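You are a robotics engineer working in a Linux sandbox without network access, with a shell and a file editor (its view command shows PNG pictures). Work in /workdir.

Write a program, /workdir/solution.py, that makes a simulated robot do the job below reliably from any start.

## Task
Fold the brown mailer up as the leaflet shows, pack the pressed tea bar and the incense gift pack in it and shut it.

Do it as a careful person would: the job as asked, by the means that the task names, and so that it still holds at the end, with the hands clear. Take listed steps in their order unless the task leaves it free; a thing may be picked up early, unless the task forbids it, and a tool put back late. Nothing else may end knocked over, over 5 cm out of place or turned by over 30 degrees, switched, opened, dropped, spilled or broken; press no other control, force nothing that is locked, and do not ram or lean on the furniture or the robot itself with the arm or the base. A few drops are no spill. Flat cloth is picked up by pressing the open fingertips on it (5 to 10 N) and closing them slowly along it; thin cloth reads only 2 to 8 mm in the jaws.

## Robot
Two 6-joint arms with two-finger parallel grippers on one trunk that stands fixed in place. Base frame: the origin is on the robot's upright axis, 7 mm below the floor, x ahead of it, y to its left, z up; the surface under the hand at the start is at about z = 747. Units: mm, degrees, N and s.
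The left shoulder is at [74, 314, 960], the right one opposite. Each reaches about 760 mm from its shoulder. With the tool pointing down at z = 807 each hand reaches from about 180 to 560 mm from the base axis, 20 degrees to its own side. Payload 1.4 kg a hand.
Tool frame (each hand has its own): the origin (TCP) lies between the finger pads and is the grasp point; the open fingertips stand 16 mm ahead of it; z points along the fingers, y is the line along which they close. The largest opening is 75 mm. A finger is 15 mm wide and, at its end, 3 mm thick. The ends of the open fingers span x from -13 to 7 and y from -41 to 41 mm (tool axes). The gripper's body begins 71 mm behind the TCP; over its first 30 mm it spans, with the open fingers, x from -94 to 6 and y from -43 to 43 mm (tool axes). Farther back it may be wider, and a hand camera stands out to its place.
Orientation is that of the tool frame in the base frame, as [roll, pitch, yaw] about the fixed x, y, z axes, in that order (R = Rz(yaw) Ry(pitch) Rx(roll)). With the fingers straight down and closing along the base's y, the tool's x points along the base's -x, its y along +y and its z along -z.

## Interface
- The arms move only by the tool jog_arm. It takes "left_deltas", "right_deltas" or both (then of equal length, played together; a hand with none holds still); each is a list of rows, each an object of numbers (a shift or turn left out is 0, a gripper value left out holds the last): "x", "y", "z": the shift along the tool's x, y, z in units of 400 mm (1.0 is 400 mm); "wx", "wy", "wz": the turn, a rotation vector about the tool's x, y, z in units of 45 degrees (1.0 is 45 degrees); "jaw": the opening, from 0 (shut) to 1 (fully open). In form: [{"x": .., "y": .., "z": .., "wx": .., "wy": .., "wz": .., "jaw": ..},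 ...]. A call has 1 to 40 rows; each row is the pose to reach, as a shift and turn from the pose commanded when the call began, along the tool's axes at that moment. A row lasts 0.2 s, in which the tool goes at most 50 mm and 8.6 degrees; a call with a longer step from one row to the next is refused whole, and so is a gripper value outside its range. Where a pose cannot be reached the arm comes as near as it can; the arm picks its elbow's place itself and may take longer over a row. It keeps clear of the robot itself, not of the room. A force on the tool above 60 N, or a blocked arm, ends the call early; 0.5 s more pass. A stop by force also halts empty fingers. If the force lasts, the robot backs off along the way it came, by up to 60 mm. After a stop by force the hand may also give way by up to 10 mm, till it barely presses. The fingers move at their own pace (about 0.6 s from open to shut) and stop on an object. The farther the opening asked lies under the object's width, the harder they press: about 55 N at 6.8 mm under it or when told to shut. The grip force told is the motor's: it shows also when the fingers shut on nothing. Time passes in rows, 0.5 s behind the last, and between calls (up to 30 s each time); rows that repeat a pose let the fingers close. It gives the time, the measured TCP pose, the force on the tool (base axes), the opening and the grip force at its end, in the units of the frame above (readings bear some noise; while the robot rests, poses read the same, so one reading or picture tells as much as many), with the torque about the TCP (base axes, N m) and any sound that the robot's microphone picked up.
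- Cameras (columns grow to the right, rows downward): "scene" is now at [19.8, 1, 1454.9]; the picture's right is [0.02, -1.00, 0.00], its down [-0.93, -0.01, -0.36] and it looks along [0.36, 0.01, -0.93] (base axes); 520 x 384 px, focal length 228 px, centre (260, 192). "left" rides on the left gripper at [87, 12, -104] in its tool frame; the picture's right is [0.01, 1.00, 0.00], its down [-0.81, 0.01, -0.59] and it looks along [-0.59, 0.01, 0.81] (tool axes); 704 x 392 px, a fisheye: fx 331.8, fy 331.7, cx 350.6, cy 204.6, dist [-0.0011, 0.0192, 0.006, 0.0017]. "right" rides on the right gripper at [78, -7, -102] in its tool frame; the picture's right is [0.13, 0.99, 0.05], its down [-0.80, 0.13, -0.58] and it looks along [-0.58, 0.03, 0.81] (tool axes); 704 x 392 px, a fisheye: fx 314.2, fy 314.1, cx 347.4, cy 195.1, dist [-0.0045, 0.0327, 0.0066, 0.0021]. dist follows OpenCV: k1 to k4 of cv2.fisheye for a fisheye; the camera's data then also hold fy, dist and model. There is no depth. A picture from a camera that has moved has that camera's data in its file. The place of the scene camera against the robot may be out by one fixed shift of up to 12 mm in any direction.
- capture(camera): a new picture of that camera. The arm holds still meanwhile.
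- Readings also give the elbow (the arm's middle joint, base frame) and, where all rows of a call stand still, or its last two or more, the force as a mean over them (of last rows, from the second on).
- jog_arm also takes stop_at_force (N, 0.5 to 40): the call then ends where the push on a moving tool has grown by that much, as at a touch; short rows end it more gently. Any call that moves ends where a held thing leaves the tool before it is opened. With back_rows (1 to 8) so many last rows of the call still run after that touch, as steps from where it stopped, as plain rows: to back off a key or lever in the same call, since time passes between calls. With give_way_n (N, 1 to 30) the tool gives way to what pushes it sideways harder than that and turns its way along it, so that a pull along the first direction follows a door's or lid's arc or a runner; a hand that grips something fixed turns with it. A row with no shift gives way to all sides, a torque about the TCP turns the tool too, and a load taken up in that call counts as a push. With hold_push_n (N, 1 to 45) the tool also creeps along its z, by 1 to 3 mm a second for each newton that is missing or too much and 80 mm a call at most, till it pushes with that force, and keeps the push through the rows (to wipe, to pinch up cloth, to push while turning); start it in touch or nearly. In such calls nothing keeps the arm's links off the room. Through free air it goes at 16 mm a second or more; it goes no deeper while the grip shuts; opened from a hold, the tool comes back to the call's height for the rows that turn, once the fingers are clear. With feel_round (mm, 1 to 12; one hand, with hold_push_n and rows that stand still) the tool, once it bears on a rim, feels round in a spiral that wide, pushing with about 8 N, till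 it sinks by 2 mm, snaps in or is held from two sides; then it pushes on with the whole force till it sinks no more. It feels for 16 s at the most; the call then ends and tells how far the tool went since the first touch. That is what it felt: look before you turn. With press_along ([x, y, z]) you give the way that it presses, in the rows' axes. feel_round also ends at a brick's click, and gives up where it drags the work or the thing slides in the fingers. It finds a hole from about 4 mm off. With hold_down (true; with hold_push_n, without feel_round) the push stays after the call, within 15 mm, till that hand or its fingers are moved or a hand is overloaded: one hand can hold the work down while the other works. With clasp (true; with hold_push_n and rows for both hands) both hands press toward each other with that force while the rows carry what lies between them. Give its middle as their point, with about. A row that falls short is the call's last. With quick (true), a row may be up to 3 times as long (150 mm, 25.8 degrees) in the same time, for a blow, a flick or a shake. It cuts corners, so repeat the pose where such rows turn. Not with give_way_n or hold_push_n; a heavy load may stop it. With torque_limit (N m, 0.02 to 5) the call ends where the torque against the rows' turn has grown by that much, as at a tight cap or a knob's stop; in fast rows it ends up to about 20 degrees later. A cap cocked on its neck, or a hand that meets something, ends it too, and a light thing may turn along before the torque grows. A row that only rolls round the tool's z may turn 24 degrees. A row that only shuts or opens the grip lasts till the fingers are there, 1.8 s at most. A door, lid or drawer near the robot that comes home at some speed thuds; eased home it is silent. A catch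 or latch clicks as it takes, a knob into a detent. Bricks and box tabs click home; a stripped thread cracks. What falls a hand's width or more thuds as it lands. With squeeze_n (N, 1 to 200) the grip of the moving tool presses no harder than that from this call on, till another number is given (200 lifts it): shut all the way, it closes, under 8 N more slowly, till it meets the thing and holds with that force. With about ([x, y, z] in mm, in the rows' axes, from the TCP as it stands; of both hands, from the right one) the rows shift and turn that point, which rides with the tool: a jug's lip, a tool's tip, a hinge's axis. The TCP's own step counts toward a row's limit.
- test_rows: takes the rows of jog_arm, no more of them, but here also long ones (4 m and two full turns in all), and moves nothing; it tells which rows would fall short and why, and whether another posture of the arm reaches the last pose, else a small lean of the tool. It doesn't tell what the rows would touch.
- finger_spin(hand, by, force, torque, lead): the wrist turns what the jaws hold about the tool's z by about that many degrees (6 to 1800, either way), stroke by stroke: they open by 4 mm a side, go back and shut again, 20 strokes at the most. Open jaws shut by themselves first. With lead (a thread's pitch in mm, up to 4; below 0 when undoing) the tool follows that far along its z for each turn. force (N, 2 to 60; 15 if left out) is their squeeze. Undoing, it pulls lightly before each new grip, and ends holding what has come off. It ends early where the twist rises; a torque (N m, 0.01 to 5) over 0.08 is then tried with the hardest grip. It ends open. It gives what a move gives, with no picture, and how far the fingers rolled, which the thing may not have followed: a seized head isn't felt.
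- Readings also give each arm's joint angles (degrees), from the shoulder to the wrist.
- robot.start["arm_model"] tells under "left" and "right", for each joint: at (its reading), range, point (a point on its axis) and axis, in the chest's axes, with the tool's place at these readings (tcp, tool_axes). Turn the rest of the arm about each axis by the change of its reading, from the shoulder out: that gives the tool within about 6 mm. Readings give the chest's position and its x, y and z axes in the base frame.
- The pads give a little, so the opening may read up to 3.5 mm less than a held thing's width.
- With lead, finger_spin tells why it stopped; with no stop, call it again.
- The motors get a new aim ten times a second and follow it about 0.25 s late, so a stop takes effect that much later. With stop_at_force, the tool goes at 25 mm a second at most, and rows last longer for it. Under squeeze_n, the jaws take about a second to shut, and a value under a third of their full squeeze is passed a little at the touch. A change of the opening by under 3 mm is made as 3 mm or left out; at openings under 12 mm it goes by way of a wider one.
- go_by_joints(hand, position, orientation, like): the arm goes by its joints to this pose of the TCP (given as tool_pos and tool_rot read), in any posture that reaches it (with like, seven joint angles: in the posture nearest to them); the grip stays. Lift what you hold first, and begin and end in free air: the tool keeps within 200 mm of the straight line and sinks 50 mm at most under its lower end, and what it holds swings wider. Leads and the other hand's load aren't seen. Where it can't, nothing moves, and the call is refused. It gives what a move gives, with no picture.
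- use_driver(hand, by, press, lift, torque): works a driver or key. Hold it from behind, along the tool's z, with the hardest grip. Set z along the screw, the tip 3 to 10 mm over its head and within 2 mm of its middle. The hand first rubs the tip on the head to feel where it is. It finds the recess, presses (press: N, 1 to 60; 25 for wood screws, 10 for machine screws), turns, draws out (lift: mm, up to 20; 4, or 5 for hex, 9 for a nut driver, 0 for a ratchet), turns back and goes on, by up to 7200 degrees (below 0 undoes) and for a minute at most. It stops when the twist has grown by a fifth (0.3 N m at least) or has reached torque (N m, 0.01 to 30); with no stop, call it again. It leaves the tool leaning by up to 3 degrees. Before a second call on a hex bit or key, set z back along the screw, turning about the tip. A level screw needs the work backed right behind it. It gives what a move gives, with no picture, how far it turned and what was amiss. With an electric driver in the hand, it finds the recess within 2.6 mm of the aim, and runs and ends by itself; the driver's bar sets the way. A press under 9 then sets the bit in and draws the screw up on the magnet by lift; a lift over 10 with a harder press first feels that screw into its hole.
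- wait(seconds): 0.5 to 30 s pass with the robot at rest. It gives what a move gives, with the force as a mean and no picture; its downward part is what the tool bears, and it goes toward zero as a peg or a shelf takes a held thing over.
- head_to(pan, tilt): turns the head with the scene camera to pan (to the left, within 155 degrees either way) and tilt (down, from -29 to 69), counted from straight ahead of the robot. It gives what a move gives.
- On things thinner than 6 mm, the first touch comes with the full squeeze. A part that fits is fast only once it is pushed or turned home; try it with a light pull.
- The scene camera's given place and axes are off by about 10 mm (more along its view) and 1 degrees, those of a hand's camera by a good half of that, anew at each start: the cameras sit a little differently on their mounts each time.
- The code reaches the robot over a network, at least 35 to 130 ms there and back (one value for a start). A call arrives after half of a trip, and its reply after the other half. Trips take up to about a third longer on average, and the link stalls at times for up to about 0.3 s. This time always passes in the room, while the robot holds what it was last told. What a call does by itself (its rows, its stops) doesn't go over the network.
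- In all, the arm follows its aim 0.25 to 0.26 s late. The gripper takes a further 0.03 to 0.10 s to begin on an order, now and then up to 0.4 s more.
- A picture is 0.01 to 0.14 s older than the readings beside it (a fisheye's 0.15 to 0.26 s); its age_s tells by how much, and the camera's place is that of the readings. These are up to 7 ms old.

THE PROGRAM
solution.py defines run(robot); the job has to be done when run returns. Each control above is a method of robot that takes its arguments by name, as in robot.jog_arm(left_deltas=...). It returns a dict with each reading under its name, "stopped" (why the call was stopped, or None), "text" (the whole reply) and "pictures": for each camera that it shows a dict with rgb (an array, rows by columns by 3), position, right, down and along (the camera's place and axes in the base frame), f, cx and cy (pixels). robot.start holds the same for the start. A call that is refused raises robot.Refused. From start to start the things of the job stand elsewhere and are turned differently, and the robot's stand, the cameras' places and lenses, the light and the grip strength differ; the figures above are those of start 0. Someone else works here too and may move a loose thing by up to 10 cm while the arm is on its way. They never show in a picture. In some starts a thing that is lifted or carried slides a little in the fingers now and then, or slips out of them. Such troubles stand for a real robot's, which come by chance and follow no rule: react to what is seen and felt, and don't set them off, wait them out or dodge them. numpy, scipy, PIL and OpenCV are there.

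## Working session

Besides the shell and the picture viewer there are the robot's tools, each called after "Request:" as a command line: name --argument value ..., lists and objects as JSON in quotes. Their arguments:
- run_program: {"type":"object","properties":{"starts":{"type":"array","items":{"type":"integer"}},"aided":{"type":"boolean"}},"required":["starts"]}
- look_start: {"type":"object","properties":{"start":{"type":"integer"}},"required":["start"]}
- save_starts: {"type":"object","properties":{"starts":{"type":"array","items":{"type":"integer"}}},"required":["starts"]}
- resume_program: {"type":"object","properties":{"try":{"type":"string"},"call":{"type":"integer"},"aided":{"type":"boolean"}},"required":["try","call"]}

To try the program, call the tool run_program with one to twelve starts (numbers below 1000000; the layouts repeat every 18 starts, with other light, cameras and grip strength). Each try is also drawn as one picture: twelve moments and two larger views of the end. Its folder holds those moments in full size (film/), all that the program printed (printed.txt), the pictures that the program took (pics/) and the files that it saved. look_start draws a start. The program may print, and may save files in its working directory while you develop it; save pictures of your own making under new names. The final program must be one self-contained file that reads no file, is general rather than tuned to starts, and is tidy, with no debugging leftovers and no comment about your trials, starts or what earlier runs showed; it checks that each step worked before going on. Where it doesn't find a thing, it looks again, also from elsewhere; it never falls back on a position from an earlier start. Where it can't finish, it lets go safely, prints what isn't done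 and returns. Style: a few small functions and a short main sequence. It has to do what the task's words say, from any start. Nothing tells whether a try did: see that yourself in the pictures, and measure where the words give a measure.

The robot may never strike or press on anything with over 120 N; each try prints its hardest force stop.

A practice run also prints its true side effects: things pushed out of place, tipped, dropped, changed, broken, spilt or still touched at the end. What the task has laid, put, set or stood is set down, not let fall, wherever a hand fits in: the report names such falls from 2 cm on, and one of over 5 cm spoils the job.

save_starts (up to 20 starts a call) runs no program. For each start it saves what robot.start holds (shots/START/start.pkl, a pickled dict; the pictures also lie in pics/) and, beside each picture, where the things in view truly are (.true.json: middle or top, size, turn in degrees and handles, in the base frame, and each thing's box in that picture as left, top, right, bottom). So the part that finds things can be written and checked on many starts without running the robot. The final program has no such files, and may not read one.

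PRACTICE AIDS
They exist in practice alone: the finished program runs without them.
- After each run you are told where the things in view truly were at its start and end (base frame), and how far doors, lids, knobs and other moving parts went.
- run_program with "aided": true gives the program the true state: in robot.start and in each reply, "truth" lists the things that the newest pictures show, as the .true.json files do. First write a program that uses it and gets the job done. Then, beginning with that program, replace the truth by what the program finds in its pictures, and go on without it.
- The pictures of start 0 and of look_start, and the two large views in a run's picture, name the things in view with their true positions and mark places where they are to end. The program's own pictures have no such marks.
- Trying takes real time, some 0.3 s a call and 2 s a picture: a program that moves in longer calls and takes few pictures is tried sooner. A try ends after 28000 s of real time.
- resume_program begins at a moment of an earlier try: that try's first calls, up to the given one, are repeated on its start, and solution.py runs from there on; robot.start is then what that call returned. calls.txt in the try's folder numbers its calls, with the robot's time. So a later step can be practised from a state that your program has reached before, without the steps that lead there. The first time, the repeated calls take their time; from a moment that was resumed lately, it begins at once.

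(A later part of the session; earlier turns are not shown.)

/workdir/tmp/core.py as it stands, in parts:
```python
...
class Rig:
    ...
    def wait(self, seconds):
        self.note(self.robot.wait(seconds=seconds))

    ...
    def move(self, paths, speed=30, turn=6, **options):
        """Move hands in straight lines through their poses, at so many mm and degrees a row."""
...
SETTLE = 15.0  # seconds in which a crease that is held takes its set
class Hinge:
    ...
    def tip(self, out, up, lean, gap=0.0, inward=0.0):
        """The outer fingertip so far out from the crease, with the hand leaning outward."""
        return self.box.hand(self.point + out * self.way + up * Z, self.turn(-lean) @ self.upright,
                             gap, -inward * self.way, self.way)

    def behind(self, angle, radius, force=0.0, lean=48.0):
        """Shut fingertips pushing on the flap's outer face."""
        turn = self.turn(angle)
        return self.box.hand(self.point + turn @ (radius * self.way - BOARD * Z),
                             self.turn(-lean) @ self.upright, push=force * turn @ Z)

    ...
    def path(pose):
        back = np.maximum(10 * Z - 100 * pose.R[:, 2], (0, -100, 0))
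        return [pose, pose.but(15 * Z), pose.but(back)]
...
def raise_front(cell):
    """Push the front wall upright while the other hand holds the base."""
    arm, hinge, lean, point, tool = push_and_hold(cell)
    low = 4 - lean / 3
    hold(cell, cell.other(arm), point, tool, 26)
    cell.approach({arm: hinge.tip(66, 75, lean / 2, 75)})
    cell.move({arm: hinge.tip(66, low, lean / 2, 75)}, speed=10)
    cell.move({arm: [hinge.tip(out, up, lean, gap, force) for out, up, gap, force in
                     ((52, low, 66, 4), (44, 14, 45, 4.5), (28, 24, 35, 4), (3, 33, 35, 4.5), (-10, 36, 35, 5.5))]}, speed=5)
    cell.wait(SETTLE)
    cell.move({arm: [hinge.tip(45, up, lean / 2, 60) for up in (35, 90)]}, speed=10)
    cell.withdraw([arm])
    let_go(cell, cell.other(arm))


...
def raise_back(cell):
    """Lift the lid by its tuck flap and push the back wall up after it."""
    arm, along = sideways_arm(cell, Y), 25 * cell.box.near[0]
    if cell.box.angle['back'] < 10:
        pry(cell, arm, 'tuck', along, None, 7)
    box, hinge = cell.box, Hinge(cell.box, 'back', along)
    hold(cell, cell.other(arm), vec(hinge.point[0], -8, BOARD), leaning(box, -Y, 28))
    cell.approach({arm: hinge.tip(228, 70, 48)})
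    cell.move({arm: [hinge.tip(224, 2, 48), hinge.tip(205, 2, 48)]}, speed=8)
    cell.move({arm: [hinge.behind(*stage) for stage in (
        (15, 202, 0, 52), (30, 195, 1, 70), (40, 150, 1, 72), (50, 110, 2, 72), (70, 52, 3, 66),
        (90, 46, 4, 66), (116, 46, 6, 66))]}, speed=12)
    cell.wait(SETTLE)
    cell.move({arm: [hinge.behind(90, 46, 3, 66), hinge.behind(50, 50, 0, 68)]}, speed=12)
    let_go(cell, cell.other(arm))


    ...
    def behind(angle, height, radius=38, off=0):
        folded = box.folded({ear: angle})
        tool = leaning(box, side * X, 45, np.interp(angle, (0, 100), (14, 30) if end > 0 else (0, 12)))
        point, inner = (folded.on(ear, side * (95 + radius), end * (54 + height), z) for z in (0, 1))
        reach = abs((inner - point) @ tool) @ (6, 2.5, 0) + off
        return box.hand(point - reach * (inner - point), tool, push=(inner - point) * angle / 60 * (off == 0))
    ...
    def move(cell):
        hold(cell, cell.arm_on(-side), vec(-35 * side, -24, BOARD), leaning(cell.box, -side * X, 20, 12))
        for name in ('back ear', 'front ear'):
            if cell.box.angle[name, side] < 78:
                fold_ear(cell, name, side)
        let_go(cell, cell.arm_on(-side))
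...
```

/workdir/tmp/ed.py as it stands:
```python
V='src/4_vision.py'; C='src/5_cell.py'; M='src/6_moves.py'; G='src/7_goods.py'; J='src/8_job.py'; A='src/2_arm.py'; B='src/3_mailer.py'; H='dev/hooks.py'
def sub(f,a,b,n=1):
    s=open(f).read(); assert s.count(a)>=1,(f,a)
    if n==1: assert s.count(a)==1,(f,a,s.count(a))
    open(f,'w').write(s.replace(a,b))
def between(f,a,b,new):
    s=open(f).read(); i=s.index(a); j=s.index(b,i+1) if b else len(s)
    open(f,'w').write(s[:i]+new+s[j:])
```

```bash
cd /workdir && cat src/5_cell.py
```

```text
# ---------------------------------------------------------------- seeing and calibrating

CLEAR = 960.0  # a height at which the hands pass over the table
HEAD_TILT = 62


class Cell(Rig):
    """The robot with what it knows of the table and the mailer."""

    def __init__(self, robot):
        super().__init__(robot)
        self.box, self.head, self.table = Mailer((400, 0, 740), 0), None, None
        self.surveys = []
        self.turning_place = self.work_place = None

    def arm_on(self, side):
        """The arm on the mailer's right (1) or left (-1), with its lid away from the robot."""
        return self.right if side > 0 else self.left

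    def other(self, arm):
        return self.left if arm is self.right else self.right

    def view(self, arm=None):
        """A new picture from a hand, or from the head."""
        name = arm.name if arm else 'scene'
        view = View(self.robot.capture(camera=name)['pictures'][name])
        if arm is None:
            view.eye, view.axes, view.tones = self.head or (view.eye, view.axes, None)
            view.pivot, view.doubt = vec(380, 0, 740), vec(0.7, 0.7, 0.7, 0.3, 0.3, 0.1)
            view.hide(block((0, 172), (-420, 420), (830, 892)))
        elif arm.mount:
            self.place_view(view, arm, arm.pose)
        else:
            return view
        if self.table:
            view.on_table = cv2.fillPoly(0 * view.on_table, [view.project(self.table.outline).astype(np.int32)], 1)
        for other in self.arms:
            parts = hand_parts(other.pose) + arm_parts(other, other.pose)
            for part in parts[:3] if other is arm else parts:
                view.hide(part)
        return view

    @staticmethod
    def place_view(view, arm, pose):
        view.eye, view.axes = pose.p + pose.R @ arm.mount[0], pose.R @ arm.mount[1]
        view.pivot, view.doubt = pose.p, vec(1.5, 1.5, 1.0, 0.3, 0.3, 0.3)

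    def rest_pose(self, arm):
        return Pose(vec(250, 400 * arm.side, CLEAR), DOWN)

    def park(self, *arms):
        """Take hands straight up and then out to their sides."""
        arms = arms or self.arms
        self.move({arm: arm.aim.but(Z * max(CLEAR - 60 - arm.aim.p[2], 0)) for arm in arms})
        self.swing({arm: self.rest_pose(arm) for arm in arms}, rest=1)

    @contextmanager
    def mishaps(self):
        """Where something goes wrong within, give the move up and back off."""
        try:
            yield
        except (Trouble, self.robot.Refused) as mishap:
            say('MISHAP', mishap)  #DEV
            print('Backing off:', mishap)
            self.back_off()

    def back_off(self):
        """Set down what is carried, let go and draw both hands back along their fingers."""
        for arm in self.arms:
            try:
                if arm.aim.gap == 0 and arm.read.gap > 25 and arm.aim.p[2] > self.box.origin[2] + 25:
                    self.withdraw([arm])
                    self.move({arm: arm.aim.but((self.box.origin + 9 - arm.aim.p) * Z)}, speed=10)
                pose = arm.aim.but(push=np.zeros(6), gap=min(arm.read.gap + 8, 75))
                away = 70 * (pose.p[2] < CLEAR - 40) * unit(Z - 2 * pose.R[:, 2])
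                self.move({arm: pose.but(Z)}, rest=4)
                self.move({arm: pose.but(away + Z)}, speed=12, squeeze_n=200)
            except (Trouble, self.robot.Refused):
                self.anchor(arm)

    def off_leaflet(self, arm, pose):
        """How far a hand and its wrist stay from the leaflet, which leans back."""
        points = np.vstack(hand_parts(pose) + arm_parts(arm, pose)[2:])
        return at_place(self.table.to_leaflet, points - 0.3 * (points - self.box.origin)[:, 2:] * X).min()

    def aside(self, arm, pose):
        """Much the same pose out at the arm's own side of the mailer, where it can turn freely."""
        _, y, z = pose.p - self.box.origin
        if arm.side * y > 160:
            return pose
        for back in range(0, 100, 20):
            q = arm.nearest(pose.but(vec(-back, 200 * arm.side - y, max(80 - z, 0))))
            outside = arm.true_pose(q.clip(LIMITS[0] + 5, LIMITS[1] - 5), 0).but(gap=pose.gap)
            if self.off_leaflet(arm, outside) > 25:
                break
        return outside

    def withdraw(self, arms):
        poses = {arm: self.aside(arm, arm.aim) for arm in arms}
        if any(pose is not arm.aim for arm, pose in poses.items()):
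            self.move(poses)

    def approach(self, goals):
        """Bring hands in from their sides."""
        self.withdraw(goals)
        self.swing({arm: self.aside(arm, goal) for arm, goal in goals.items()})
        if any(goal is not arm.aim for arm, goal in goals.items()):
            self.move(goals)
        self.check()

    def check(self):
        """Make sure that the mailer still lies as last seen."""
        if missing(self.view(), self.box) > 1800:
            raise Trouble('the mailer has moved')

    def glance(self, arm, folds):
        """Follow a small shift of the mailer, from where the hands are."""
        box = self.box.folded(folds)
        count, _ = fit(box, [self.view(), self.view(arm)], doubts(8, 2, dict.fromkeys(folds, 6), 3))
        say('  glance', count, box.origin - self.box.origin, box.angle['base'], *[(sn(n), round(box.angle[n]), round(SPY.A.get(n, -99))) for n in folds])  #DEV
        if count > 120:
            self.box = box

    def lookout(self, arm, ahead, aside, up):
        """A pose from which a hand sees the mailer from its own side."""
        x, y, z = self.box.at(0, 20, up) + aside * arm.side * Y
        far_out = max(abs(y) - 360, 0)
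        return Pose(vec(np.clip(x, 330, 440) + ahead - far_out / 2, y, z),
                    rot(-15 * arm.side * X) @ axes(-Z, vec(-far_out, 400 * arm.side, 0)))

    def look(self, expected=()):
        """See where the mailer lies and how it is folded, from other places where that fails."""
        self.withdraw(self.arms)
        for ahead, aside, up, turns in ((10, 280, 150, 40), (-50, 310, 210, 180), (40, 340, 180, 180)):
            self.swing({arm: self.lookout(arm, ahead, aside, up) for arm in self.arms}, rest=2)
            views = [self.view(), *map(self.view, self.arms)]
            seen = estimate(views, self.box, dict(expected), range(-turns, turns + 1, 4))
            if seen:
                self.box = seen
                return
        raise Trouble('the mailer cannot be made out')

    def find_blank(self):
        """Find the flat blank with the head, turning it where that fails. Gives how far it has moved."""
        for pan in (None, -25, 25):
            if pan:
                self.note(self.robot.head_to(pan=pan, tilt=HEAD_TILT))
                self.head = None
            view, before = self.view(), self.box.outline()
            score, found = search_place(view, self.box, range(-180, 180, 4))
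            if score > 0.42:
                fit(found, [view], doubts(20, 5, height=0 if self.head else 15))
                self.box = found
                return norm(view.project(before) - view.project(found.outline())).max() * 800 / view.lens['f']
        raise Trouble('the flat blank is not in sight')

    def survey(self, looks):
        """Look at the flat blank from several poses, and learn the arms' and cameras' errors."""
        shots, middle = [], self.box.at(0, 30, 0)
        for arm in self.arms:
            for ahead, aside, up, fingers, camera in looks:
                flip = vec(1, arm.side, 1)
                place = vec(np.clip(middle[0] + ahead, 290, 460), middle[1] + aside * arm.side, middle[2] + up)
                pose = Pose(place, axes(flip * fingers, flip * camera))
                while arm.margin(pose) < 5 and pose.p[1] * arm.side < 250:
                    pose = pose.but(15 * arm.side * Y)
                if arm.margin(pose) >= 5:
                    self.swing({arm: pose}, rest=2)
                    shots.append((arm, self.view(arm), arm.read, arm.way, arm.pose))
            self.park(arm)
        if self.find_blank() > 12:
            return self.survey(looks)
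        for arm in self.arms:
            if not arm.mount:
                self.learn_mount(arm, [shot for shot in shots if shot[0] is arm])
        sightings = []
        for arm, view, read, way, pose in shots:
            self.place_view(view, arm, pose)
            for part in hand_parts(pose)[:3]:
                view.hide(part)
            view.pivot, view.doubt = view.eye, vec(12, 12, 10, 3, 3, 3)
            if fit(self.box, [view], doubts(), (60, 45, 30, 20, 12, 8, 5, 3, 3))[0] > 70:
                tool = view.axes @ arm.mount[1].T
                tip = view.eye - tool @ arm.mount[0] - self.box.origin
                sightings.append((arm, arm.solve(read), way, Pose(tip @ self.box.axes, self.box.axes.T @ tool)))
        self.surveys.append((np.r_[self.box.origin[:2], self.box.angle['base']], sightings))
        self.calibrate()

    @staticmethod
    def learn_mount(arm, shots):
        _, first, read, _, _ = shots[0]
        view = View(first.lens | {'rgb': np.mean([shot[1].rgb for shot in shots], 0)})
        view.eye, view.axes = (view.eye - read.p) @ read.R, read.R.T @ view.axes
        arm.mount = find_mount(view, read.gap)

    def calibrate(self):
        """Fit the arms' errors, the table's height and the blank's places to all sightings."""
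        count = len(ARM_DOUBT)

        def misses(unknowns):
            errors = dict(zip(self.arms, unknowns[:2 * count].reshape(2, -1) * ARM_DOUBT))
            result = [unknowns[:2 * count]]
            for (x, y, yaw), (_, sightings) in zip(unknowns[2 * count + 1:].reshape(-1, 3), self.surveys):
                blank = Mailer((x, y, unknowns[2 * count]), yaw)
                for arm, q, way, seen in sightings:
                    pose, seen = arm.true_pose(q, way, errors=errors[arm]), blank.hand(seen.p, seen.R)
                    result += [(pose.p - seen.p + 25 * (pose.R - seen.R)[:, 2]) / vec(1.6, 1.6, 0.8),
                               turn_of(pose.R @ seen.R.T) / 0.35]
            return np.concatenate(result)
        start = np.concatenate([np.zeros(2 * count), self.box.origin[2:]] + [place for place, _ in self.surveys])
        unknowns = least_squares(misses, start, loss='soft_l1', f_scale=2.5, x_scale='jac', max_nfev=12).x
        self.misses = misses(unknowns)  #DEV
        for arm, errors in zip(self.arms, unknowns[:2 * count].reshape(2, -1) * ARM_DOUBT):
            arm.errors = errors
            arm.aim = arm.pose.but(gap=arm.aim.gap)
        self.box = Mailer((*unknowns[-3:-1], unknowns[2 * count]), unknowns[-1])
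        self.head = None
        view = self.view()
        view.pivot, view.doubt = view.eye, vec(10, 10, 14, 1, 1, 1)
        fit(self.box, [view], doubts(), (45, 30, 20, 12, 6, 4, 3))
        self.head = view.eye, view.axes, view.tones


# Where the hands look at the blank from: ahead, to their own side, up; fingers and camera.
FIRST_LOOKS = (
    (-30, 130, 150, (0.1, -0.3, -1), (-1, 0, 0)),
    (0, 60, 110, (0.3, 0.2, -1), (-0.3, 1, 0)),
    (40, 30, 110, (-0.3, -0.1, -1), (-1, -1, 0)),
)
MORE_LOOKS = (
    (-40, 150, 80, (0, -1, -1), (-1, 0, 0)),
    (70, 60, 90, (0.2, -0.3, -1), (0, 1, 0)),
    (-110, -20, 80, (-0.5, -0.3, -1), (0, 1, 0)),
    (-20, -60, 80, (0, 0, -1), (-1, 0, 0)),
    (-60, 120, 80, (0.2, 0.4, -1), (-1, -1.5, 0)),
)
```

```bash
cd /workdir && cat dev/t19.py; cat src/2_arm.py
```

```text
def trial(cell):
    arm, along = sideways_arm(cell, Y), 25 * cell.box.near[0]
    box, hinge = cell.box, Hinge(cell.box, 'back', along)
    cell.move({arm: [hinge.tip(224, 2, 48), hinge.tip(205, 2, 48)]}, speed=8)
    SPY.verbose = 1
    for pose in [hinge.tip(180, 4, 57), hinge.tip(165, 5, 60), hinge.tip(150, 6, 62)] + [hinge.behind(*s) for s in ((16, 140, 1, 74), (23, 118, 1.5, 78), (28, 104, 1.7, 79), (34, 90, 2, 80), (43, 78, 2.5, 78), (52, 66, 3, 76), (70, 50, 3.5, 66), (90, 46, 4, 66), (116, 46, 6, 66))]:
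        cell.move({arm: pose}, speed=8); snap(cell, 's')
# ---------------------------------------------------------------- arms

TIP = 16.0
DOWN = axes(-Z, -X)
LIMITS = vec((-148, -88, 16, -88, 2, -118), (173, 118, 175, 88, 178, 118))
MOTOR_GIVE = np.degrees(1 / vec(80, 80, 80, 10, 10, 10))  # degrees per N m, shown by the readings
LINK_GIVE = vec(0, 0, 0, 0.8, 0.8, 0.8)  # degrees per N m, not shown by them
FRICTION = vec(0.25, 0.78, 0.6, 0.45, 0.47, 0.42)  # how far a motor trails its command
PLAY = vec(0.2, 0, 0, 0, 0, 0)  # how far a link trails its motor
# Likely sizes of an arm's errors: its joint zeros, and the shift and tilt of its shoulder.
ARM_DOUBT = vec(0.6, 0.6, 0.6, 2.5, 2.5, 2.5, 8, 4, 0.5, 0.6, 0.6)


class Arm:
    """One arm: its kinematics, its calibration and what it was last told."""

    def __init__(self, name, side):
        self.name, self.side = name, side
        self.shoulder = vec(60, 300 * side, 960)
        self.errors = np.zeros(len(ARM_DOUBT))
        self.way = np.zeros(6)
        self.mount = self.aim = self.command = self.read = None
        self.adrift = False

    def chain(self, q):
        """The joints' places and axes, and the tool's place and axes."""
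        side = self.side
        swing = rot(-side * q[0] * Z)
        across = swing[:, 1]
        upper = self.shoulder + 20 * swing[:, 0]
        elbow = upper + swing @ rot(q[1] * Y) @ vec(0, 0, 264)
        wrist = elbow + swing @ rot((q[1] + q[2] - 90) * Y) @ vec(245, 0, 60)
        pitch = swing @ rot((q[1] + q[2] + q[3] - 180) * Y)
        hand = wrist - 74 * pitch[:, 2]
        tool = pitch @ rot(side * (q[4] - 90) * X) @ rot(side * q[5] * Z) @ DOWN
        places = vec(self.shoulder, upper, elbow, wrist, hand, hand)
        spindles = vec(-side * Z, across, across, across, side * pitch[:, 0], -side * tool[:, 2])
        return places, spindles, hand + tool @ vec(44, 0, 166.3 + TIP), tool

    def nominal(self, q):
        return Pose(*self.chain(q)[2:])

    def solve(self, pose):
        """The nominal joint angles of a pose; out of reach, they lie outside the limits."""
        hand = pose.p - pose.R @ vec(44, 0, 166.3 + TIP) - self.shoulder
        swing = atan2d(hand[1], hand[0])
        rest = Rotation.from_matrix(rot(-swing * Z) @ pose.R @ DOWN.T)
        pitch, lean, roll = rest.as_euler('YXZ', degrees=True)
        out, up = norm(hand[:2]) - 20 + 74 * sind(pitch), hand[2] + 74 * cosd(pitch)
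        upper, fore = 264.0, 252.24
        stretch = (out ** 2 + up ** 2 - upper ** 2 - fore ** 2) / (2 * upper * fore)
        bend = math.degrees(math.acos(min(stretch, 1)))
        lift = atan2d(out, up) - atan2d(fore * sind(bend), upper + fore * cosd(bend))
        elbow = bend + 13.76 - 300 * max(stretch - 1, 0)
        return vec(-self.side * swing, lift, elbow, pitch + 180 - lift - elbow,
                   90 + self.side * lean, self.side * roll)

    def torques(self, q, push):
        """The joints' torques from the hand's weight, and those needed for a push."""
        places, spindles, tip, tool = self.chain(q)

        def of(point, force):
            return dot(spindles, np.cross(point - places, force)) / 1000
        weight = of(tip + tool @ vec(-35, 0, -111), -8.8 * Z) + of(places[4], -7.0 * Z)
        return weight, of(tip, push[:3]) + spindles @ push[3:]

    def true_pose(self, q, way, push=np.zeros(6), errors=None):
        """Where the hand really is at these motor readings."""
        errors = self.errors if errors is None else errors
        weight, load = self.torques(q, push)
        pose = self.nominal(q + errors[:6] + LINK_GIVE * (weight - load) - PLAY * way)
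        tilt = rot(vec(*errors[9:], 0))
        return Pose(self.shoulder + errors[6:9] + tilt @ (pose.p - self.shoulder), tilt @ pose.R)

    def links(self, pose):
        """The angles at which the links bring the hand really to a pose."""
        tilt = rot(vec(*self.errors[9:], 0)).T
        place = self.shoulder + tilt @ (pose.p - self.shoulder - self.errors[6:9])
        return self.solve(Pose(place, tilt @ pose.R)) - self.errors[:6]

    def nearest(self, pose):
        """The same, but a pose that is too far away is drawn in at its height."""
        inward = unit((self.shoulder - pose.p) * (1, 1, 0))
        for by in range(0, 200, 3):
            q = self.links(pose.but(by * inward))
            if q[2] > 27 and q[3] < 87:
                break
        return q

    def margin(self, *poses):
        """How many degrees the poses leave to the nearest joint limit, or to a stretched elbow."""
        q = np.array([self.links(pose) for pose in poses])
        return min((q - LIMITS[0]).min(), (LIMITS[1] - q).min(), q[:, 2].min() - 35)

    def motors(self, q, way, push):
        """The motors' commands with which the links come to rest at q, pushing so."""
        weight, load = self.torques(q, push)
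        return q + LINK_GIVE * (load - weight) + MOTOR_GIVE * load + (FRICTION + PLAY) * way

    def order(self, q, way, aim):
        """The same as a pose to command."""
        q = self.motors(q, way, aim.push)
        if abs(q - q.clip(*LIMITS)).max() > 8:
            raise Trouble(f'the {self.name} hand cannot reach {aim.p.round()}')
        return self.nominal(q.clip(*LIMITS)).but(gap=aim.gap)

    @property
    def pose(self):
        pose = self.true_pose(self.solve(self.read), self.way, self.aim.push)
        return pose.but(gap=self.read.gap)


def rows_for(start, orders):
    """The rows of jog_arm that lead from a commanded pose through further ones."""
    rows = []
    for order in orders:
        shift = start.R.T @ (order.p - start.p - TIP * (order.R - start.R)[:, 2])
        numbers = [*shift / 400, *turn_of(start.R.T @ order.R) / 45, np.clip(order.gap / 75, 0, 1)]
        rows.append(dict(zip(('x', 'y', 'z', 'wx', 'wy', 'wz', 'jaw'), map(float, numbers))))
    return rows


class Rig:
    """Both arms, moved along paths of true poses."""

    def __init__(self, robot):
        self.robot, self.clicks = robot, 0
        self.left, self.right = self.arms = Arm('left', 1), Arm('right', -1)
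        self.note(robot.wait(seconds=0.5))
        for arm in self.arms:
            arm.command = arm.aim = arm.read

    def note(self, reply):
        self.reply = reply
        self.clicks += reply['text'].count('click')
        for arm in self.arms:
            tool = Rotation.from_euler('xyz', reply[arm.name + '_tool_rot'], degrees=True).as_matrix()
            arm.read = Pose(reply[arm.name + '_tool_pos'] + TIP * tool[:, 2], tool,
                            reply[arm.name + '_finger_gap'])

    def wait(self, seconds):
        self.note(self.robot.wait(seconds=seconds))

    def send(self, rows, **options):
        """Command rows of {arm: pose}. Card that gives way in the jaws ends a call and slackens
        both arms; they are then brought back to their commands and go on."""
        while rows:
            fine, last = [], {arm: arm.command for arm in self.arms}
            for row in rows:
                parts = max(last[arm].steps_to(pose, 46, 8.4) for arm, pose in row.items())
                fine += [last | {arm: last[arm].toward(pose, (k + 1) / parts) for arm, pose in row.items()}
                         for k in range(parts)]
                last = last | row
            moving, done = list(rows[0]), min(len(fine), 40)
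            self.note(self.robot.jog_arm(**options, **{
                arm.name + '_deltas': rows_for(arm.command, [row[arm] for row in fine[:done]]) for arm in moving}))
            short = re.search(r'short by [1-9]', self.reply['text'])
            why = self.reply['stopped'] or ('a hand fell short' if short else '')
            for arm in self.arms:
                arm.command = arm.read.but(gap=fine[done - 1][arm].gap) if why else fine[done - 1][arm]
                arm.adrift |= bool(why)
            if 'left the tool' in why:
                row = re.search(r'row (\d+)', self.reply['text'])
                moving, done = self.arms, (int(row[1]) if row else done) - 1
            elif why:
                for arm in self.arms:
                    arm.aim = arm.pose.but(gap=arm.command.gap)
                raise Trouble(why)
            rows = [{arm: row[arm] for arm in moving} for row in fine[done:]]

    def play(self, tracks, rest=0, **options):
        """Play tracks of (link angles, aim), one pair a row."""
        orders = {arm: [] for arm in tracks}
        for arm, track in tracks.items():
            before = arm.nearest(arm.aim)
            for q, aim in track + track[-1:] * rest:
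                arm.way, before = np.clip(arm.way + (q - before) / 0.1, -1, 1), q
                orders[arm].append(arm.order(q, arm.way, aim))
        self.send([dict(zip(orders, row)) for row in zip(*orders.values())], **options)
        for arm, track in tracks.items():
            arm.aim = track[-1][1]

    def move(self, paths, speed=30, turn=6, **options):
        """Move hands in straight lines through their poses, at so many mm and degrees a row."""
        paths = {arm: path if isinstance(path, list) else [path] for arm, path in paths.items()}
        tracks, at = {arm: [] for arm in paths}, {arm: arm.aim for arm in paths}
        for leg in range(max(map(len, paths.values()))):
            goals = {arm: path[min(leg, len(path) - 1)] for arm, path in paths.items()}
            count = max(max(at[arm].steps_to(goal, speed, turn),
                            math.ceil(norm(goal.push - at[arm].push) / 6),
                            math.ceil(abs(goal.gap - at[arm].gap) / min(2 * speed, 25)))
                        for arm, goal in goals.items())
            for arm, goal in goals.items():
                aims = [at[arm].toward(goal, (k + 1) / count) for k in range(count)]
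                tracks[arm] += [(arm.nearest(aim), aim) for aim in aims]
            at = goals
        self.play(tracks, **options)

    def grip(self, arm, gap, squeeze=200.0):
        """Open or shut the jaws where the hand is."""
        self.play({arm: [(arm.nearest(arm.aim), arm.aim.but(gap=gap))]}, rest=4, squeeze_n=squeeze)

    def follow(self, stages, limit=math.inf, **options):
        """Move hands through stages of {arm: pose}, aiming past each by as much as they fall short."""
        leads = dict.fromkeys(self.arms, 0.0)
        for stage in stages:
            for _ in range(3):
                self.move({arm: pose.but(leads[arm]) for arm, pose in stage.items()}, **options)
                misses = {arm: pose.p - arm.pose.p for arm, pose in stage.items()}
                leads |= {arm: (leads[arm] + 0.7 * miss).clip(-18, 18) for arm, miss in misses.items()}
                worst = norm(list(misses.values())).max()
                if worst < 3.5:
                    break
            if worst > limit:
                raise Trouble('the card does not give way')

    def swing(self, goals, **options):
        """Move hands through free air, each joint evenly."""
        for arm in goals:
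            if arm.adrift:
                self.anchor(arm)
        ends = {arm: (arm.nearest(arm.aim), arm.nearest(goal)) for arm, goal in goals.items()}
        count = math.ceil(max(max(abs(b - a).max() / 6, 2) for a, b in ends.values()))
        self.play({arm: [(q, goals[arm]) for q in np.linspace(a, b, count + 1)[1:]]
                   for arm, (a, b) in ends.items()}, **options)

    def anchor(self, arm):
        """After a move that was cut short, give the arm a known command again."""
        pose = arm.nominal(arm.solve(arm.read).clip(LIMITS[0] + 3, LIMITS[1] - 3))
        try:
            self.note(self.robot.go_by_joints(
                hand=arm.name, position=(pose.p - TIP * pose.R[:, 2]).tolist(),
                orientation=Rotation.from_matrix(pose.R).as_euler('xyz', degrees=True).tolist(),
                like=self.reply[arm.name + '_joint angles']))
        except self.robot.Refused:
            return
        arm.command, arm.adrift = pose.but(gap=arm.aim.gap), False
        arm.aim = arm.pose.but(gap=arm.aim.gap)
```

```bash
cd /workdir && cat > tmp/e1.py <<'E'
import sys; sys.path.insert(0,'tmp')
from ed import *
between(M, "    cell.move({arm: [hinge.tip(224, 2, 48), hinge.tip(205, 2, 48)]}, speed=8)", "    cell.wait(SETTLE)\n    cell.move({arm: [hinge.behind(90, 46, 3, 66)", '''    under = (224, 2, 48), (205, 2, 48), (180, 4, 57), (165, 5, 60), (150, 6, 62)
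    rising = ((16, 140, 1, 74), (23, 118, 1.5, 78), (28, 104, 1.7, 79), (34, 90, 2, 80), (43, 78, 2.5, 78),
              (52, 66, 3, 76), (70, 50, 3.5, 66), (90, 46, 4, 66), (116, 46, 6, 66))
    cell.move({arm: [hinge.tip(*stage) for stage in under] + [hinge.behind(*stage) for stage in rising]}, speed=8)
''')
sub(M, '"""Lift the lid by its tuck flap and push the back wall up after it."""', '"""Slide the fingers under the tuck flap and the lid, and push the back wall up from below."""')
E
python3 tmp/e1.py && ./mk full && cat dd && time STOP=3 ./dd
```

```text
#!/bin/bash
(OMP_NUM_THREADS=1 python3 tmp/dry.py "${1:-range(9)}" > tmp/d1.txt 2>&1 & OMP_NUM_THREADS=1 python3 tmp/dry.py "${2:-range(9,18)}" > tmp/d2.txt 2>&1; wait); cat tmp/d1.txt tmp/d2.txt | grep -v "places\|pry \|push " | cut -c1-200
LAYOUT 0
    shove right [190. -51.   0.] [0. 1. 0.] 65 -16.88172407846718
    shove right [190. -51.   0.] [0. 1. 0.] 35 -18.77767295537556
   blank leaflet:-2(r[ 406 -217  897] f0 swing)
LAYOUT 1
   blank leaflet:-2(r[ 411 -299  891] f0 swing)
LAYOUT 2
LAYOUT 3
    shove left [-190.  -51.    0.] [-0.  1.  0.] 95 -1.865512013022351
   blank leaflet:17(r[ 332 -414  891] f0 swing)
   carry margin:-3(r[337 104 815] f0 move)
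LAYOUT 4
LAYOUT 5
LAYOUT 6
   blank leaflet:20(r[ 405 -325  892] f0 swing)
   raise_back leaflet:17(r[ 347 -232  746] f0 move)
LAYOUT 7
    shove right [190. -51.   0.] [0. 1. 0.] 65 -2.868508219436344
   blank leaflet:14(r[ 412 -314  884] f0 swing)
LAYOUT 8
LAYOUT 9
LAYOUT 10
LAYOUT 11
LAYOUT 12
   look/look/withdraw margin:-2(r[ 516 -462  839] f0 move)
   raise_front margin:-3(r[ 516 -461  826] f0 swing)
   raise_front/withdraw margin:-2(r[ 516 -462  839] f0 move)
LAYOUT 13
   blank leaflet:2(r[ 450 -222  892] f0 swing)
LAYOUT 14
   carry margin:-2(l[ 337 -101  818] f0 move)
LAYOUT 15
    shove left [-190.  -51.    0.] [-0.  1.  0.] 95 -12.004225895123456
    shove left [-190.  -51.    0.] [-0.  1.  0.] 95 -9.788419502009136
   blank leaflet:-2(r[ 391 -310  897] f0 swing)
LAYOUT 16
LAYOUT 17
real	0m53.466s
user	1m43.208s
sys	0m0.375s
```

Request:
run_program --starts '[30,34,33,48,52,51]' --aided true

```text
start 30: the program ran to its end; ended at 1517 s after 706 calls; force stops 1, the hardest at 60 N; side effects: none; picture: runs/069_start30/film.png
truly, at the start (base frame, mm): brown mailer middle [407.0, -257.0, 749.0], turned 19.0 degrees; pressed tea bar middle [368.0, -503.0, 757.0], turned 9.0 degrees; brown mailer inside top [406.0, -253.0, 751.0], turned 19.0 degrees; incense gift pack middle [320.0, 243.0, 756.0], turned 13.0 degrees; brown mailer left front ear middle [321.0, -372.0, 749.0], turned to -0.0 degrees (shut 90.0, open 0.0); brown mailer left outer wall middle [286.0, -297.0, 749.0], turned to -0.0 degrees (shut 90.0, open 0.0); brown mailer left wall top middle [255.0, -308.0, 749.0], turned to 0.0 degrees (shut 90.0, open 0.0); brown mailer left inner wall middle [224.0, -318.0, 749.0], turned to 0.0 degrees (shut 90.0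, open 0.0); brown mailer front wall middle [434.0, -335.0, 749.0], turned to 0.0 degrees (shut 90.0, open 0.0); brown mailer left back ear middle [269.0, -217.0, 749.0], turned to 0.0 degrees (shut 90.0, open 0.0); brown mailer back wall middle [381.0, -177.0, 749.0], turned to -0.0 degrees (shut 90.0, open 0.0); brown mailer left lid wing middle [252.0, -134.0, 749.0], turned to 0.0 degrees (shut 90.0, open 0.0); brown mailer right front ear middle [546.0, -297.0, 749.0], turned to -0.0 degrees (shut 90.0, open 0.0); brown mailer right outer wall middle [529.0, -216.0, 749.0], turned to -0.0 degrees (shut 90.0, open 0.0); brown mailer lid middle [355.0, -100.0, 749.0], turned to -0.0 degrees (shut 90.0, open 0.0); brown mailer right back ear middle [494.0, -141.0, 749.0], turned to 0.0 degrees (shut 90.0, open 0.0)
truly, at the end (base frame, mm): brown mailer left wall top middle [387.0, 103.0, 808.0], turned to 92.0 degrees (shut 90.0, open 0.0); brown mailer left outer wall middle [387.0, 106.0, 779.0], turned to 89.5 degrees (shut 90.0, open 0.0); brown mailer right wall top middle [388.0, -87.0, 808.0], turned to 90.6 degrees (shut 90.0, open 0.0); brown mailer left inner wall middle [387.0, 99.0, 779.0], turned to 87.4 degrees (shut 90.0, open 0.0); brown mailer left lid wing middle [388.0, 95.0, 785.0], turned to 89.8 degrees (shut 90.0, open 0.0); brown mailer right outer wall middle [388.0, -91.0, 779.0], turned to 89.5 degrees (shut 90.0, open 0.0); brown mailer right inner wall middle [388.0, -83.0, 779.0], turned to 88.7 degrees (shut 90.0, open 0.0); brown mailer right lid wing middle [389.0, -79.0, 785.0], turned to 89.0 degrees (shut 90.0, open 0.0); brown mailer front wall middle [333.0, 8.0, 779.0], turned to 89.2 degrees (shut 90.0, open 0.0); brown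 mailer lid middle [388.0, 8.0, 806.0], turned to 91.3 degrees (shut 90.0, open 0.0)
truly, parts that move: brown mailer left front ear turns from 90 (shut) to 0 (open) degrees: -0 at the start, -4.1 to 150.9 on the way, 89.5 at the end; brown mailer left outer wall turns from 90 (shut) to 0 (open) degrees: -0 at the start, -0 to 90.7 on the way, 89.5 at the end; brown mailer left wall top turns from 90 (shut) to 0 (open) degrees: 0 at the start, 0 to 99.5 on the way, 92 at the end; brown mailer left inner wall turns from 90 (shut) to 0 (open) degrees: 0 at the start, 0 to 112.4 on the way, 87.4 at the end; brown mailer front wall turns from 90 (shut) to 0 (open) degrees: 0 at the start, 0 to 137.7 on the way, 89.2 at the end; brown mailer left back ear turns from 90 (shut) to 0 (open) degrees: 0 at the start, 0 to 142.6 on the way, 89.5 at the end; brown mailer back wall turns from 90 (shut) to 0 (open) degrees: -0 at the start, -1.7 to 132.7 on the way, 91.2 at the end; brown mailer left lid wing turns from 90 (shut) to 0 (open) degrees: 0 at the start, 0 to 150.5 on the way, 89.8 at the end
Backing off: stopped in row 10 (left hand): the arm was blocked (hand on something outside); the commanded pose is now the measured one
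Backing off: stopped in row 6 (left hand): the force on the tool passed its limit at 60 N (the readings are from after the stop); the commanded pose is now the measured one

start 34: the program ran to its end; ended at 1492 s after 683 calls; force stops 0; side effects: none; picture: runs/069_start34/film.png
truly, at the start (base frame, mm): brown mailer middle [481.0, -144.0, 743.0], turned -88.0 degrees; pressed tea bar middle [489.0, -467.0, 750.0], turned 70.0 degrees; brown mailer inside top [485.0, -144.0, 745.0], turned -88.0 degrees; incense gift pack middle [410.0, 185.0, 750.0], turned 140.0 degrees; brown mailer left front ear middle [395.0, -28.0, 743.0], turned to -0.0 degrees (shut 90.0, open 0.0); brown mailer front wall middle [397.0, -147.0, 743.0], turned to 0.0 degrees (shut 90.0, open 0.0); brown mailer left wall top middle [476.0, 16.0, 743.0], turned to 0.0 degrees (shut 90.0, open 0.0); brown mailer left inner wall middle [475.0, 49.0, 743.0], turned to 0.0 degrees (shut 90.0, open 0.0); brown mailer left outer wall middle [477.0, -16.0, 743.0], turned to -0.0 degrees (shut 90.0, open 0.0); brown mailer left back ear middle [559.0, -24.0, 743.0], turned to 0.0 degrees (shut 90.0, open 0.0); brown mailer right front ear middle [402.0, -265.0, 743.0], turned to -0.0 degrees (shut 90.0, open 0.0); brown mailer back wall middle [564.0, -142.0, 743.0], turned to -0.0 degrees (shut 90.0, open 0.0); brown mailer right outer wall middle [484.0, -272.0, 743.0], turned to -0.0 degrees (shut 90.0, open 0.0); brown mailer right inner wall middle [486.0, -337.0, 743.0], turned to 0.0 degrees (shut 90.0, open 0.0); brown mailer left lid wing middle [644.0, -31.0, 743.0], turned to 0.0 degrees (shut 90.0, open 0.0); brown mailer right wall top middle [485.0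, -305.0, 743.0], turned to 0.0 degrees (shut 90.0, open 0.0)
truly, at the end (base frame, mm): brown mailer left wall top middle [389.0, 97.0, 802.0], turned to 90.3 degrees (shut 90.0, open 0.0); brown mailer right wall top middle [386.0, -93.0, 802.0], turned to 90.9 degrees (shut 90.0, open 0.0); brown mailer left outer wall middle [389.0, 101.0, 773.0], turned to 89.5 degrees (shut 90.0, open 0.0); brown mailer right outer wall middle [385.0, -96.0, 773.0], turned to 89.5 degrees (shut 90.0, open 0.0); brown mailer left inner wall middle [388.0, 94.0, 773.0], turned to 89.3 degrees (shut 90.0, open 0.0); brown mailer right inner wall middle [386.0, -89.0, 773.0], turned to 88.4 degrees (shut 90.0, open 0.0); brown mailer right lid wing middle [386.0, -85.0, 778.0], turned to 89.0 degrees (shut 90.0, open 0.0)
truly, parts that move: brown mailer left front ear turns from 90 (shut) to 0 (open) degrees: -0 at the start, -6.9 to 150 on the way, 89.5 at the end; brown mailer front wall turns from 90 (shut) to 0 (open) degrees: 0 at the start, 0 to 139.7 on the way, 89.2 at the end; brown mailer left wall top turns from 90 (shut) to 0 (open) degrees: 0 at the start, 0 to 99.5 on the way, 90.3 at the end; brown mailer left inner wall turns from 90 (shut) to 0 (open) degrees: 0 at the start, 0 to 110.4 on the way, 89.3 at the end; brown mailer left outer wall turns from 90 (shut) to 0 (open) degrees: -0 at the start, -0 to 90.6 on the way, 89.5 at the end; brown mailer left back ear turns from 90 (shut) to 0 (open) degrees: 0 at the start, 0 to 142.7 on the way, 89.5 at the end; brown mailer right front ear turns from 90 (shut) to 0 (open) degrees: -0 at the start, -6.9 to 147.8 on the way, 89.5 at the end; brown mailer back wall turns from 90 (shut) to 0 (open) degrees: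 -0 at the start, -0.3 to 131.6 on the way, 91.2 at the end
Backing off: the pressed tea bar is not in the hand

start 33: the program ran to its end; ended at 1466 s after 666 calls; force stops 0; side effects: none; picture: runs/069_start33/film.png
truly, at the start (base frame, mm): brown mailer middle [311.0, -31.0, 749.0], turned -88.0 degrees; pressed tea bar middle [225.0, 351.0, 756.0], turned -180.0 degrees; brown mailer inside top [315.0, -31.0, 750.0], turned -88.0 degrees; incense gift pack middle [577.0, -173.0, 756.0], turned 33.0 degrees; brown mailer left inner wall middle [303.0, 162.0, 749.0], turned to 0.0 degrees (shut 90.0, open 0.0); brown mailer left wall top middle [304.0, 130.0, 749.0], turned to 0.0 degrees (shut 90.0, open 0.0); brown mailer left outer wall middle [306.0, 97.0, 749.0], turned to -0.0 degrees (shut 90.0, open 0.0); brown mailer left front ear middle [224.0, 84.0, 749.0], turned to -0.0 degrees (shut 90.0, open 0.0); brown mailer left back ear middle [388.0, 91.0, 749.0], turned to 0.0 degrees (shut 90.0, open 0.0); brown mailer left lid wing middle [472.0, 84.0, 749.0], turned to 0.0 degrees (shut 90.0, open 0.0); brown mailer front wall middle [228.0, -34.0, 749.0], turned to 0.0 degrees (shut 90.0, open 0.0); brown mailer back wall middle [394.0, -28.0, 749.0], turned to -0.0 degrees (shut 90.0, open 0.0); brown mailer lid middle [476.0, -24.0, 749.0], turned to -0.0 degrees (shut 90.0, open 0.0); brown mailer right inner wall middle [318.0, -224.0, 749.0], turned to 0.0 degrees (shut 90.0, open 0.0); brown mailer right wall top middle [317.0, -192.0, 749.0], turned to 0.0 degrees (shut 90.0, open 0.0); brown mailer tuck flap middle [554.0, -21.0, 749.0], turned to -0.0 degrees (shut 90.0, open 0.0)
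truly, at the end (base frame, mm): brown mailer right wall top middle [398.0, -96.0, 808.0], turned to 90.4 degrees (shut 90.0, open 0.0); brown mailer left wall top middle [403.0, 95.0, 808.0], turned to 90.2 degrees (shut 90.0, open 0.0); brown mailer right outer wall middle [397.0, -99.0, 779.0], turned to 89.5 degrees (shut 90.0, open 0.0); brown mailer left outer wall middle [403.0, 98.0, 779.0], turned to 89.5 degrees (shut 90.0, open 0.0); brown mailer left inner wall middle [403.0, 91.0, 779.0], turned to 89.1 degrees (shut 90.0, open 0.0); brown mailer right inner wall middle [398.0, -92.0, 779.0], turned to 88.9 degrees (shut 90.0, open 0.0); brown mailer right lid wing middle [398.0, -88.0, 784.0], turned to 89.0 degrees (shut 90.0, open 0.0); brown mailer front wall middle [346.0, 1.0, 778.0], turned to 89.2 degrees (shut 90.0, open 0.0)
truly, parts that move: brown mailer left inner wall turns from 90 (shut) to 0 (open) degrees: 0 at the start, 0 to 111.9 on the way, 89.1 at the end; brown mailer left wall top turns from 90 (shut) to 0 (open) degrees: 0 at the start, 0 to 99.4 on the way, 90.2 at the end; brown mailer left outer wall turns from 90 (shut) to 0 (open) degrees: -0 at the start, -0 to 90.6 on the way, 89.5 at the end; brown mailer left front ear turns from 90 (shut) to 0 (open) degrees: -0 at the start, -6.4 to 150.4 on the way, 89.5 at the end; brown mailer left back ear turns from 90 (shut) to 0 (open) degrees: 0 at the start, 0 to 142.4 on the way, 89.5 at the end; brown mailer left lid wing turns from 90 (shut) to 0 (open) degrees: 0 at the start, 0 to 152.3 on the way, 89 at the end; brown mailer front wall turns from 90 (shut) to 0 (open) degrees: 0 at the start, 0 to 139.1 on the way, 89.2 at the end; brown mailer back wall turns from 90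 (shut) to 0 (open) degrees: -0 at the start, -0.2 to 131.1 on the way, 91.2 at the end

start 48: the program ran to its end; ended at 1346 s after 638 calls; force stops 0; side effects: none; picture: runs/069_start48/film.png
truly, at the start (base frame, mm): brown mailer middle [407.0, -257.0, 749.0], turned 19.0 degrees; pressed tea bar middle [368.0, -503.0, 757.0], turned 9.0 degrees; brown mailer inside top [406.0, -253.0, 751.0], turned 19.0 degrees; incense gift pack middle [320.0, 243.0, 756.0], turned 13.0 degrees; brown mailer left front ear middle [321.0, -372.0, 749.0], turned to -0.0 degrees (shut 90.0, open 0.0); brown mailer left wall top middle [255.0, -308.0, 749.0], turned to 0.0 degrees (shut 90.0, open 0.0); brown mailer left inner wall middle [224.0, -318.0, 749.0], turned to 0.0 degrees (shut 90.0, open 0.0); brown mailer left outer wall middle [286.0, -297.0, 749.0], turned to -0.0 degrees (shut 90.0, open 0.0); brown mailer left back ear middle [269.0, -217.0, 749.0], turned to 0.0 degrees (shut 90.0, open 0.0); brown mailer front wall middle [434.0, -335.0, 749.0], turned to 0.0 degrees (shut 90.0, open 0.0); brown mailer back wall middle [381.0, -177.0, 749.0], turned to -0.0 degrees (shut 90.0, open 0.0); brown mailer left lid wing middle [252.0, -134.0, 749.0], turned to 0.0 degrees (shut 90.0, open 0.0); brown mailer lid middle [355.0, -100.0, 749.0], turned to -0.0 degrees (shut 90.0, open 0.0); brown mailer right front ear middle [546.0, -297.0, 749.0], turned to -0.0 degrees (shut 90.0, open 0.0); brown mailer right outer wall middle [529.0, -216.0, 749.0], turned to -0.0 degrees (shut 90.0, open 0.0); brown mailer right back ear middle [494.0, -141.0, 749.0], turned to 0.0 degrees (shut 90.0, open 0.0)
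truly, at the end (base frame, mm): brown mailer left wall top middle [401.0, 99.0, 808.0], turned to 92.0 degrees (shut 90.0, open 0.0); brown mailer right wall top middle [395.0, -92.0, 809.0], turned to 90.2 degrees (shut 90.0, open 0.0); brown mailer left outer wall middle [401.0, 102.0, 779.0], turned to 89.5 degrees (shut 90.0, open 0.0); brown mailer right outer wall middle [395.0, -95.0, 779.0], turned to 89.5 degrees (shut 90.0, open 0.0); brown mailer left inner wall middle [401.0, 95.0, 779.0], turned to 87.3 degrees (shut 90.0, open 0.0); brown mailer left lid wing middle [401.0, 91.0, 785.0], turned to 89.0 degrees (shut 90.0, open 0.0); brown mailer right inner wall middle [395.0, -88.0, 780.0], turned to 89.1 degrees (shut 90.0, open 0.0); brown mailer right lid wing middle [396.0, -84.0, 785.0], turned to 89.0 degrees (shut 90.0, open 0.0); brown mailer front wall middle [344.0, 5.0, 779.0], turned to 89.2 degrees (shut 90.0, open 0.0)
truly, parts that move: brown mailer left front ear turns from 90 (shut) to 0 (open) degrees: -0 at the start, -2.8 to 146.5 on the way, 89.5 at the end; brown mailer left wall top turns from 90 (shut) to 0 (open) degrees: 0 at the start, 0 to 99.4 on the way, 92 at the end; brown mailer left inner wall turns from 90 (shut) to 0 (open) degrees: 0 at the start, 0 to 109 on the way, 87.3 at the end; brown mailer left outer wall turns from 90 (shut) to 0 (open) degrees: -0 at the start, -0 to 90.8 on the way, 89.5 at the end; brown mailer left back ear turns from 90 (shut) to 0 (open) degrees: 0 at the start, 0 to 141 on the way, 89.5 at the end; brown mailer front wall turns from 90 (shut) to 0 (open) degrees: 0 at the start, 0 to 136.7 on the way, 89.2 at the end; brown mailer back wall turns from 90 (shut) to 0 (open) degrees: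 -0 at the start, -0 to 128.7 on the way, 91.2 at the end; brown mailer left lid wing turns from 90 (shut) to 0 (open) degrees: 0 at the start, 0 to 146.1 on the way, 89 at the end
Backing off: stopped in row 10 (left hand): the arm was blocked (hand on something outside); the commanded pose is now the measured one

start 52: the program ran to its end; ended at 1532 s after 707 calls; force stops 1, the hardest at 60 N; side effects: none; picture: runs/069_start52/film.png
truly, at the start (base frame, mm): brown mailer middle [481.0, -144.0, 743.0], turned -88.0 degrees; pressed tea bar middle [489.0, -467.0, 750.0], turned 70.0 degrees; brown mailer inside top [485.0, -144.0, 745.0], turned -88.0 degrees; incense gift pack middle [410.0, 185.0, 750.0], turned 140.0 degrees; brown mailer left front ear middle [395.0, -28.0, 743.0], turned to -0.0 degrees (shut 90.0, open 0.0); brown mailer front wall middle [397.0, -147.0, 743.0], turned to 0.0 degrees (shut 90.0, open 0.0); brown mailer left wall top middle [476.0, 16.0, 743.0], turned to 0.0 degrees (shut 90.0, open 0.0); brown mailer left outer wall middle [477.0, -16.0, 743.0], turned to -0.0 degrees (shut 90.0, open 0.0); brown mailer left inner wall middle [475.0, 49.0, 743.0], turned to 0.0 degrees (shut 90.0, open 0.0); brown mailer left back ear middle [559.0, -24.0, 743.0], turned to 0.0 degrees (shut 90.0, open 0.0); brown mailer right front ear middle [402.0, -265.0, 743.0], turned to -0.0 degrees (shut 90.0, open 0.0); brown mailer back wall middle [564.0, -142.0, 743.0], turned to -0.0 degrees (shut 90.0, open 0.0); brown mailer right inner wall middle [486.0, -337.0, 743.0], turned to 0.0 degrees (shut 90.0, open 0.0); brown mailer right outer wall middle [484.0, -272.0, 743.0], turned to -0.0 degrees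 (shut 90.0, open 0.0); brown mailer right wall top middle [485.0, -305.0, 743.0], turned to 0.0 degrees (shut 90.0, open 0.0); brown mailer left lid wing middle [644.0, -31.0, 743.0], turned to 0.0 degrees (shut 90.0, open 0.0)
truly, at the end (base frame, mm): brown mailer right wall top middle [394.0, -95.0, 802.0], turned to 90.3 degrees (shut 90.0, open 0.0); brown mailer left wall top middle [399.0, 96.0, 802.0], turned to 89.8 degrees (shut 90.0, open 0.0); brown mailer right outer wall middle [394.0, -98.0, 773.0], turned to 89.5 degrees (shut 90.0, open 0.0); brown mailer left outer wall middle [399.0, 99.0, 773.0], turned to 89.5 degrees (shut 90.0, open 0.0); brown mailer right inner wall middle [395.0, -91.0, 773.0], turned to 89.0 degrees (shut 90.0, open 0.0); brown mailer right lid wing middle [395.0, -86.0, 778.0], turned to 90.5 degrees (shut 90.0, open 0.0); brown mailer left inner wall middle [399.0, 92.0, 773.0], turned to 89.5 degrees (shut 90.0, open 0.0)
truly, parts that move: brown mailer left front ear turns from 90 (shut) to 0 (open) degrees: -0 at the start, -5.4 to 146.6 on the way, 89.5 at the end; brown mailer front wall turns from 90 (shut) to 0 (open) degrees: 0 at the start, 0 to 138.6 on the way, 89.2 at the end; brown mailer left wall top turns from 90 (shut) to 0 (open) degrees: 0 at the start, 0 to 99.3 on the way, 89.8 at the end; brown mailer left outer wall turns from 90 (shut) to 0 (open) degrees: -0 at the start, -0 to 90.6 on the way, 89.5 at the end; brown mailer left inner wall turns from 90 (shut) to 0 (open) degrees: 0 at the start, 0 to 108.3 on the way, 89.5 at the end; brown mailer left back ear turns from 90 (shut) to 0 (open) degrees: 0 at the start, 0 to 140.5 on the way, 89.5 at the end; brown mailer right front ear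 turns from 90 (shut) to 0 (open) degrees: -0 at the start, -5.4 to 145 on the way, 89.5 at the end; brown mailer back wall turns from 90 (shut) to 0 (open) degrees: -0 at the start, -1.6 to 129.4 on the way, 91.2 at the end
Backing off: stopped in row 5 (left hand): the force on the tool passed its limit at 60 N (the readings are from after the stop); the commanded pose is now the measured one

start 51: the program ran to its end; ended at 1476 s after 662 calls; force stops 0; side effects: none; picture: runs/069_start51/film.png
truly, at the start (base frame, mm): brown mailer middle [311.0, -31.0, 749.0], turned -88.0 degrees; pressed tea bar middle [225.0, 351.0, 756.0], turned -180.0 degrees; brown mailer inside top [315.0, -31.0, 750.0], turned -88.0 degrees; incense gift pack middle [577.0, -173.0, 756.0], turned 33.0 degrees; brown mailer left wall top middle [304.0, 130.0, 749.0], turned to 0.0 degrees (shut 90.0, open 0.0); brown mailer left inner wall middle [303.0, 162.0, 749.0], turned to 0.0 degrees (shut 90.0, open 0.0); brown mailer left outer wall middle [306.0, 97.0, 749.0], turned to -0.0 degrees (shut 90.0, open 0.0); brown mailer left back ear middle [388.0, 91.0, 749.0], turned to 0.0 degrees (shut 90.0, open 0.0); brown mailer left front ear middle [224.0, 84.0, 749.0], turned to -0.0 degrees (shut 90.0, open 0.0); brown mailer left lid wing middle [472.0, 84.0, 749.0], turned to 0.0 degrees (shut 90.0, open 0.0); brown mailer back wall middle [394.0, -28.0, 749.0], turned to -0.0 degrees (shut 90.0, open 0.0); brown mailer front wall middle [228.0, -34.0, 749.0], turned to 0.0 degrees (shut 90.0, open 0.0); brown mailer right inner wall middle [318.0, -224.0, 749.0], turned to 0.0 degrees (shut 90.0, open 0.0); brown mailer lid middle [476.0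, -24.0, 749.0], turned to -0.0 degrees (shut 90.0, open 0.0); brown mailer right wall top middle [317.0, -192.0, 749.0], turned to 0.0 degrees (shut 90.0, open 0.0); brown mailer right outer wall middle [316.0, -159.0, 749.0], turned to -0.0 degrees (shut 90.0, open 0.0)
truly, at the end (base frame, mm): brown mailer right wall top middle [398.0, -96.0, 808.0], turned to 90.5 degrees (shut 90.0, open 0.0); brown mailer left wall top middle [406.0, 94.0, 808.0], turned to 90.4 degrees (shut 90.0, open 0.0); brown mailer right outer wall middle [398.0, -100.0, 779.0], turned to 89.5 degrees (shut 90.0, open 0.0); brown mailer left outer wall middle [406.0, 97.0, 779.0], turned to 89.5 degrees (shut 90.0, open 0.0); brown mailer right inner wall middle [398.0, -92.0, 779.0], turned to 88.8 degrees (shut 90.0, open 0.0); brown mailer right lid wing middle [399.0, -88.0, 784.0], turned to 89.0 degrees (shut 90.0, open 0.0); brown mailer left inner wall middle [406.0, 90.0, 779.0], turned to 88.9 degrees (shut 90.0, open 0.0)
truly, parts that move: brown mailer left wall top turns from 90 (shut) to 0 (open) degrees: 0 at the start, -0.1 to 99.4 on the way, 90.4 at the end; brown mailer left inner wall turns from 90 (shut) to 0 (open) degrees: 0 at the start, -0.1 to 113.9 on the way, 88.9 at the end; brown mailer left outer wall turns from 90 (shut) to 0 (open) degrees: -0 at the start, -0 to 90.7 on the way, 89.5 at the end; brown mailer left back ear turns from 90 (shut) to 0 (open) degrees: 0 at the start, -0.1 to 145.3 on the way, 89.5 at the end; brown mailer left front ear turns from 90 (shut) to 0 (open) degrees: -0 at the start, -5.3 to 148.5 on the way, 89.5 at the end; brown mailer left lid wing turns from 90 (shut) to 0 (open) degrees: 0 at the start, 0 to 151.5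 on the way, 89.9 at the end; brown mailer back wall turns from 90 (shut) to 0 (open) degrees: -0 at the start, -4 to 134.3 on the way, 91.2 at the end; brown mailer front wall turns from 90 (shut) to 0 (open) degrees: 0 at the start, 0 to 138.4 on the way, 89.2 at the end
```

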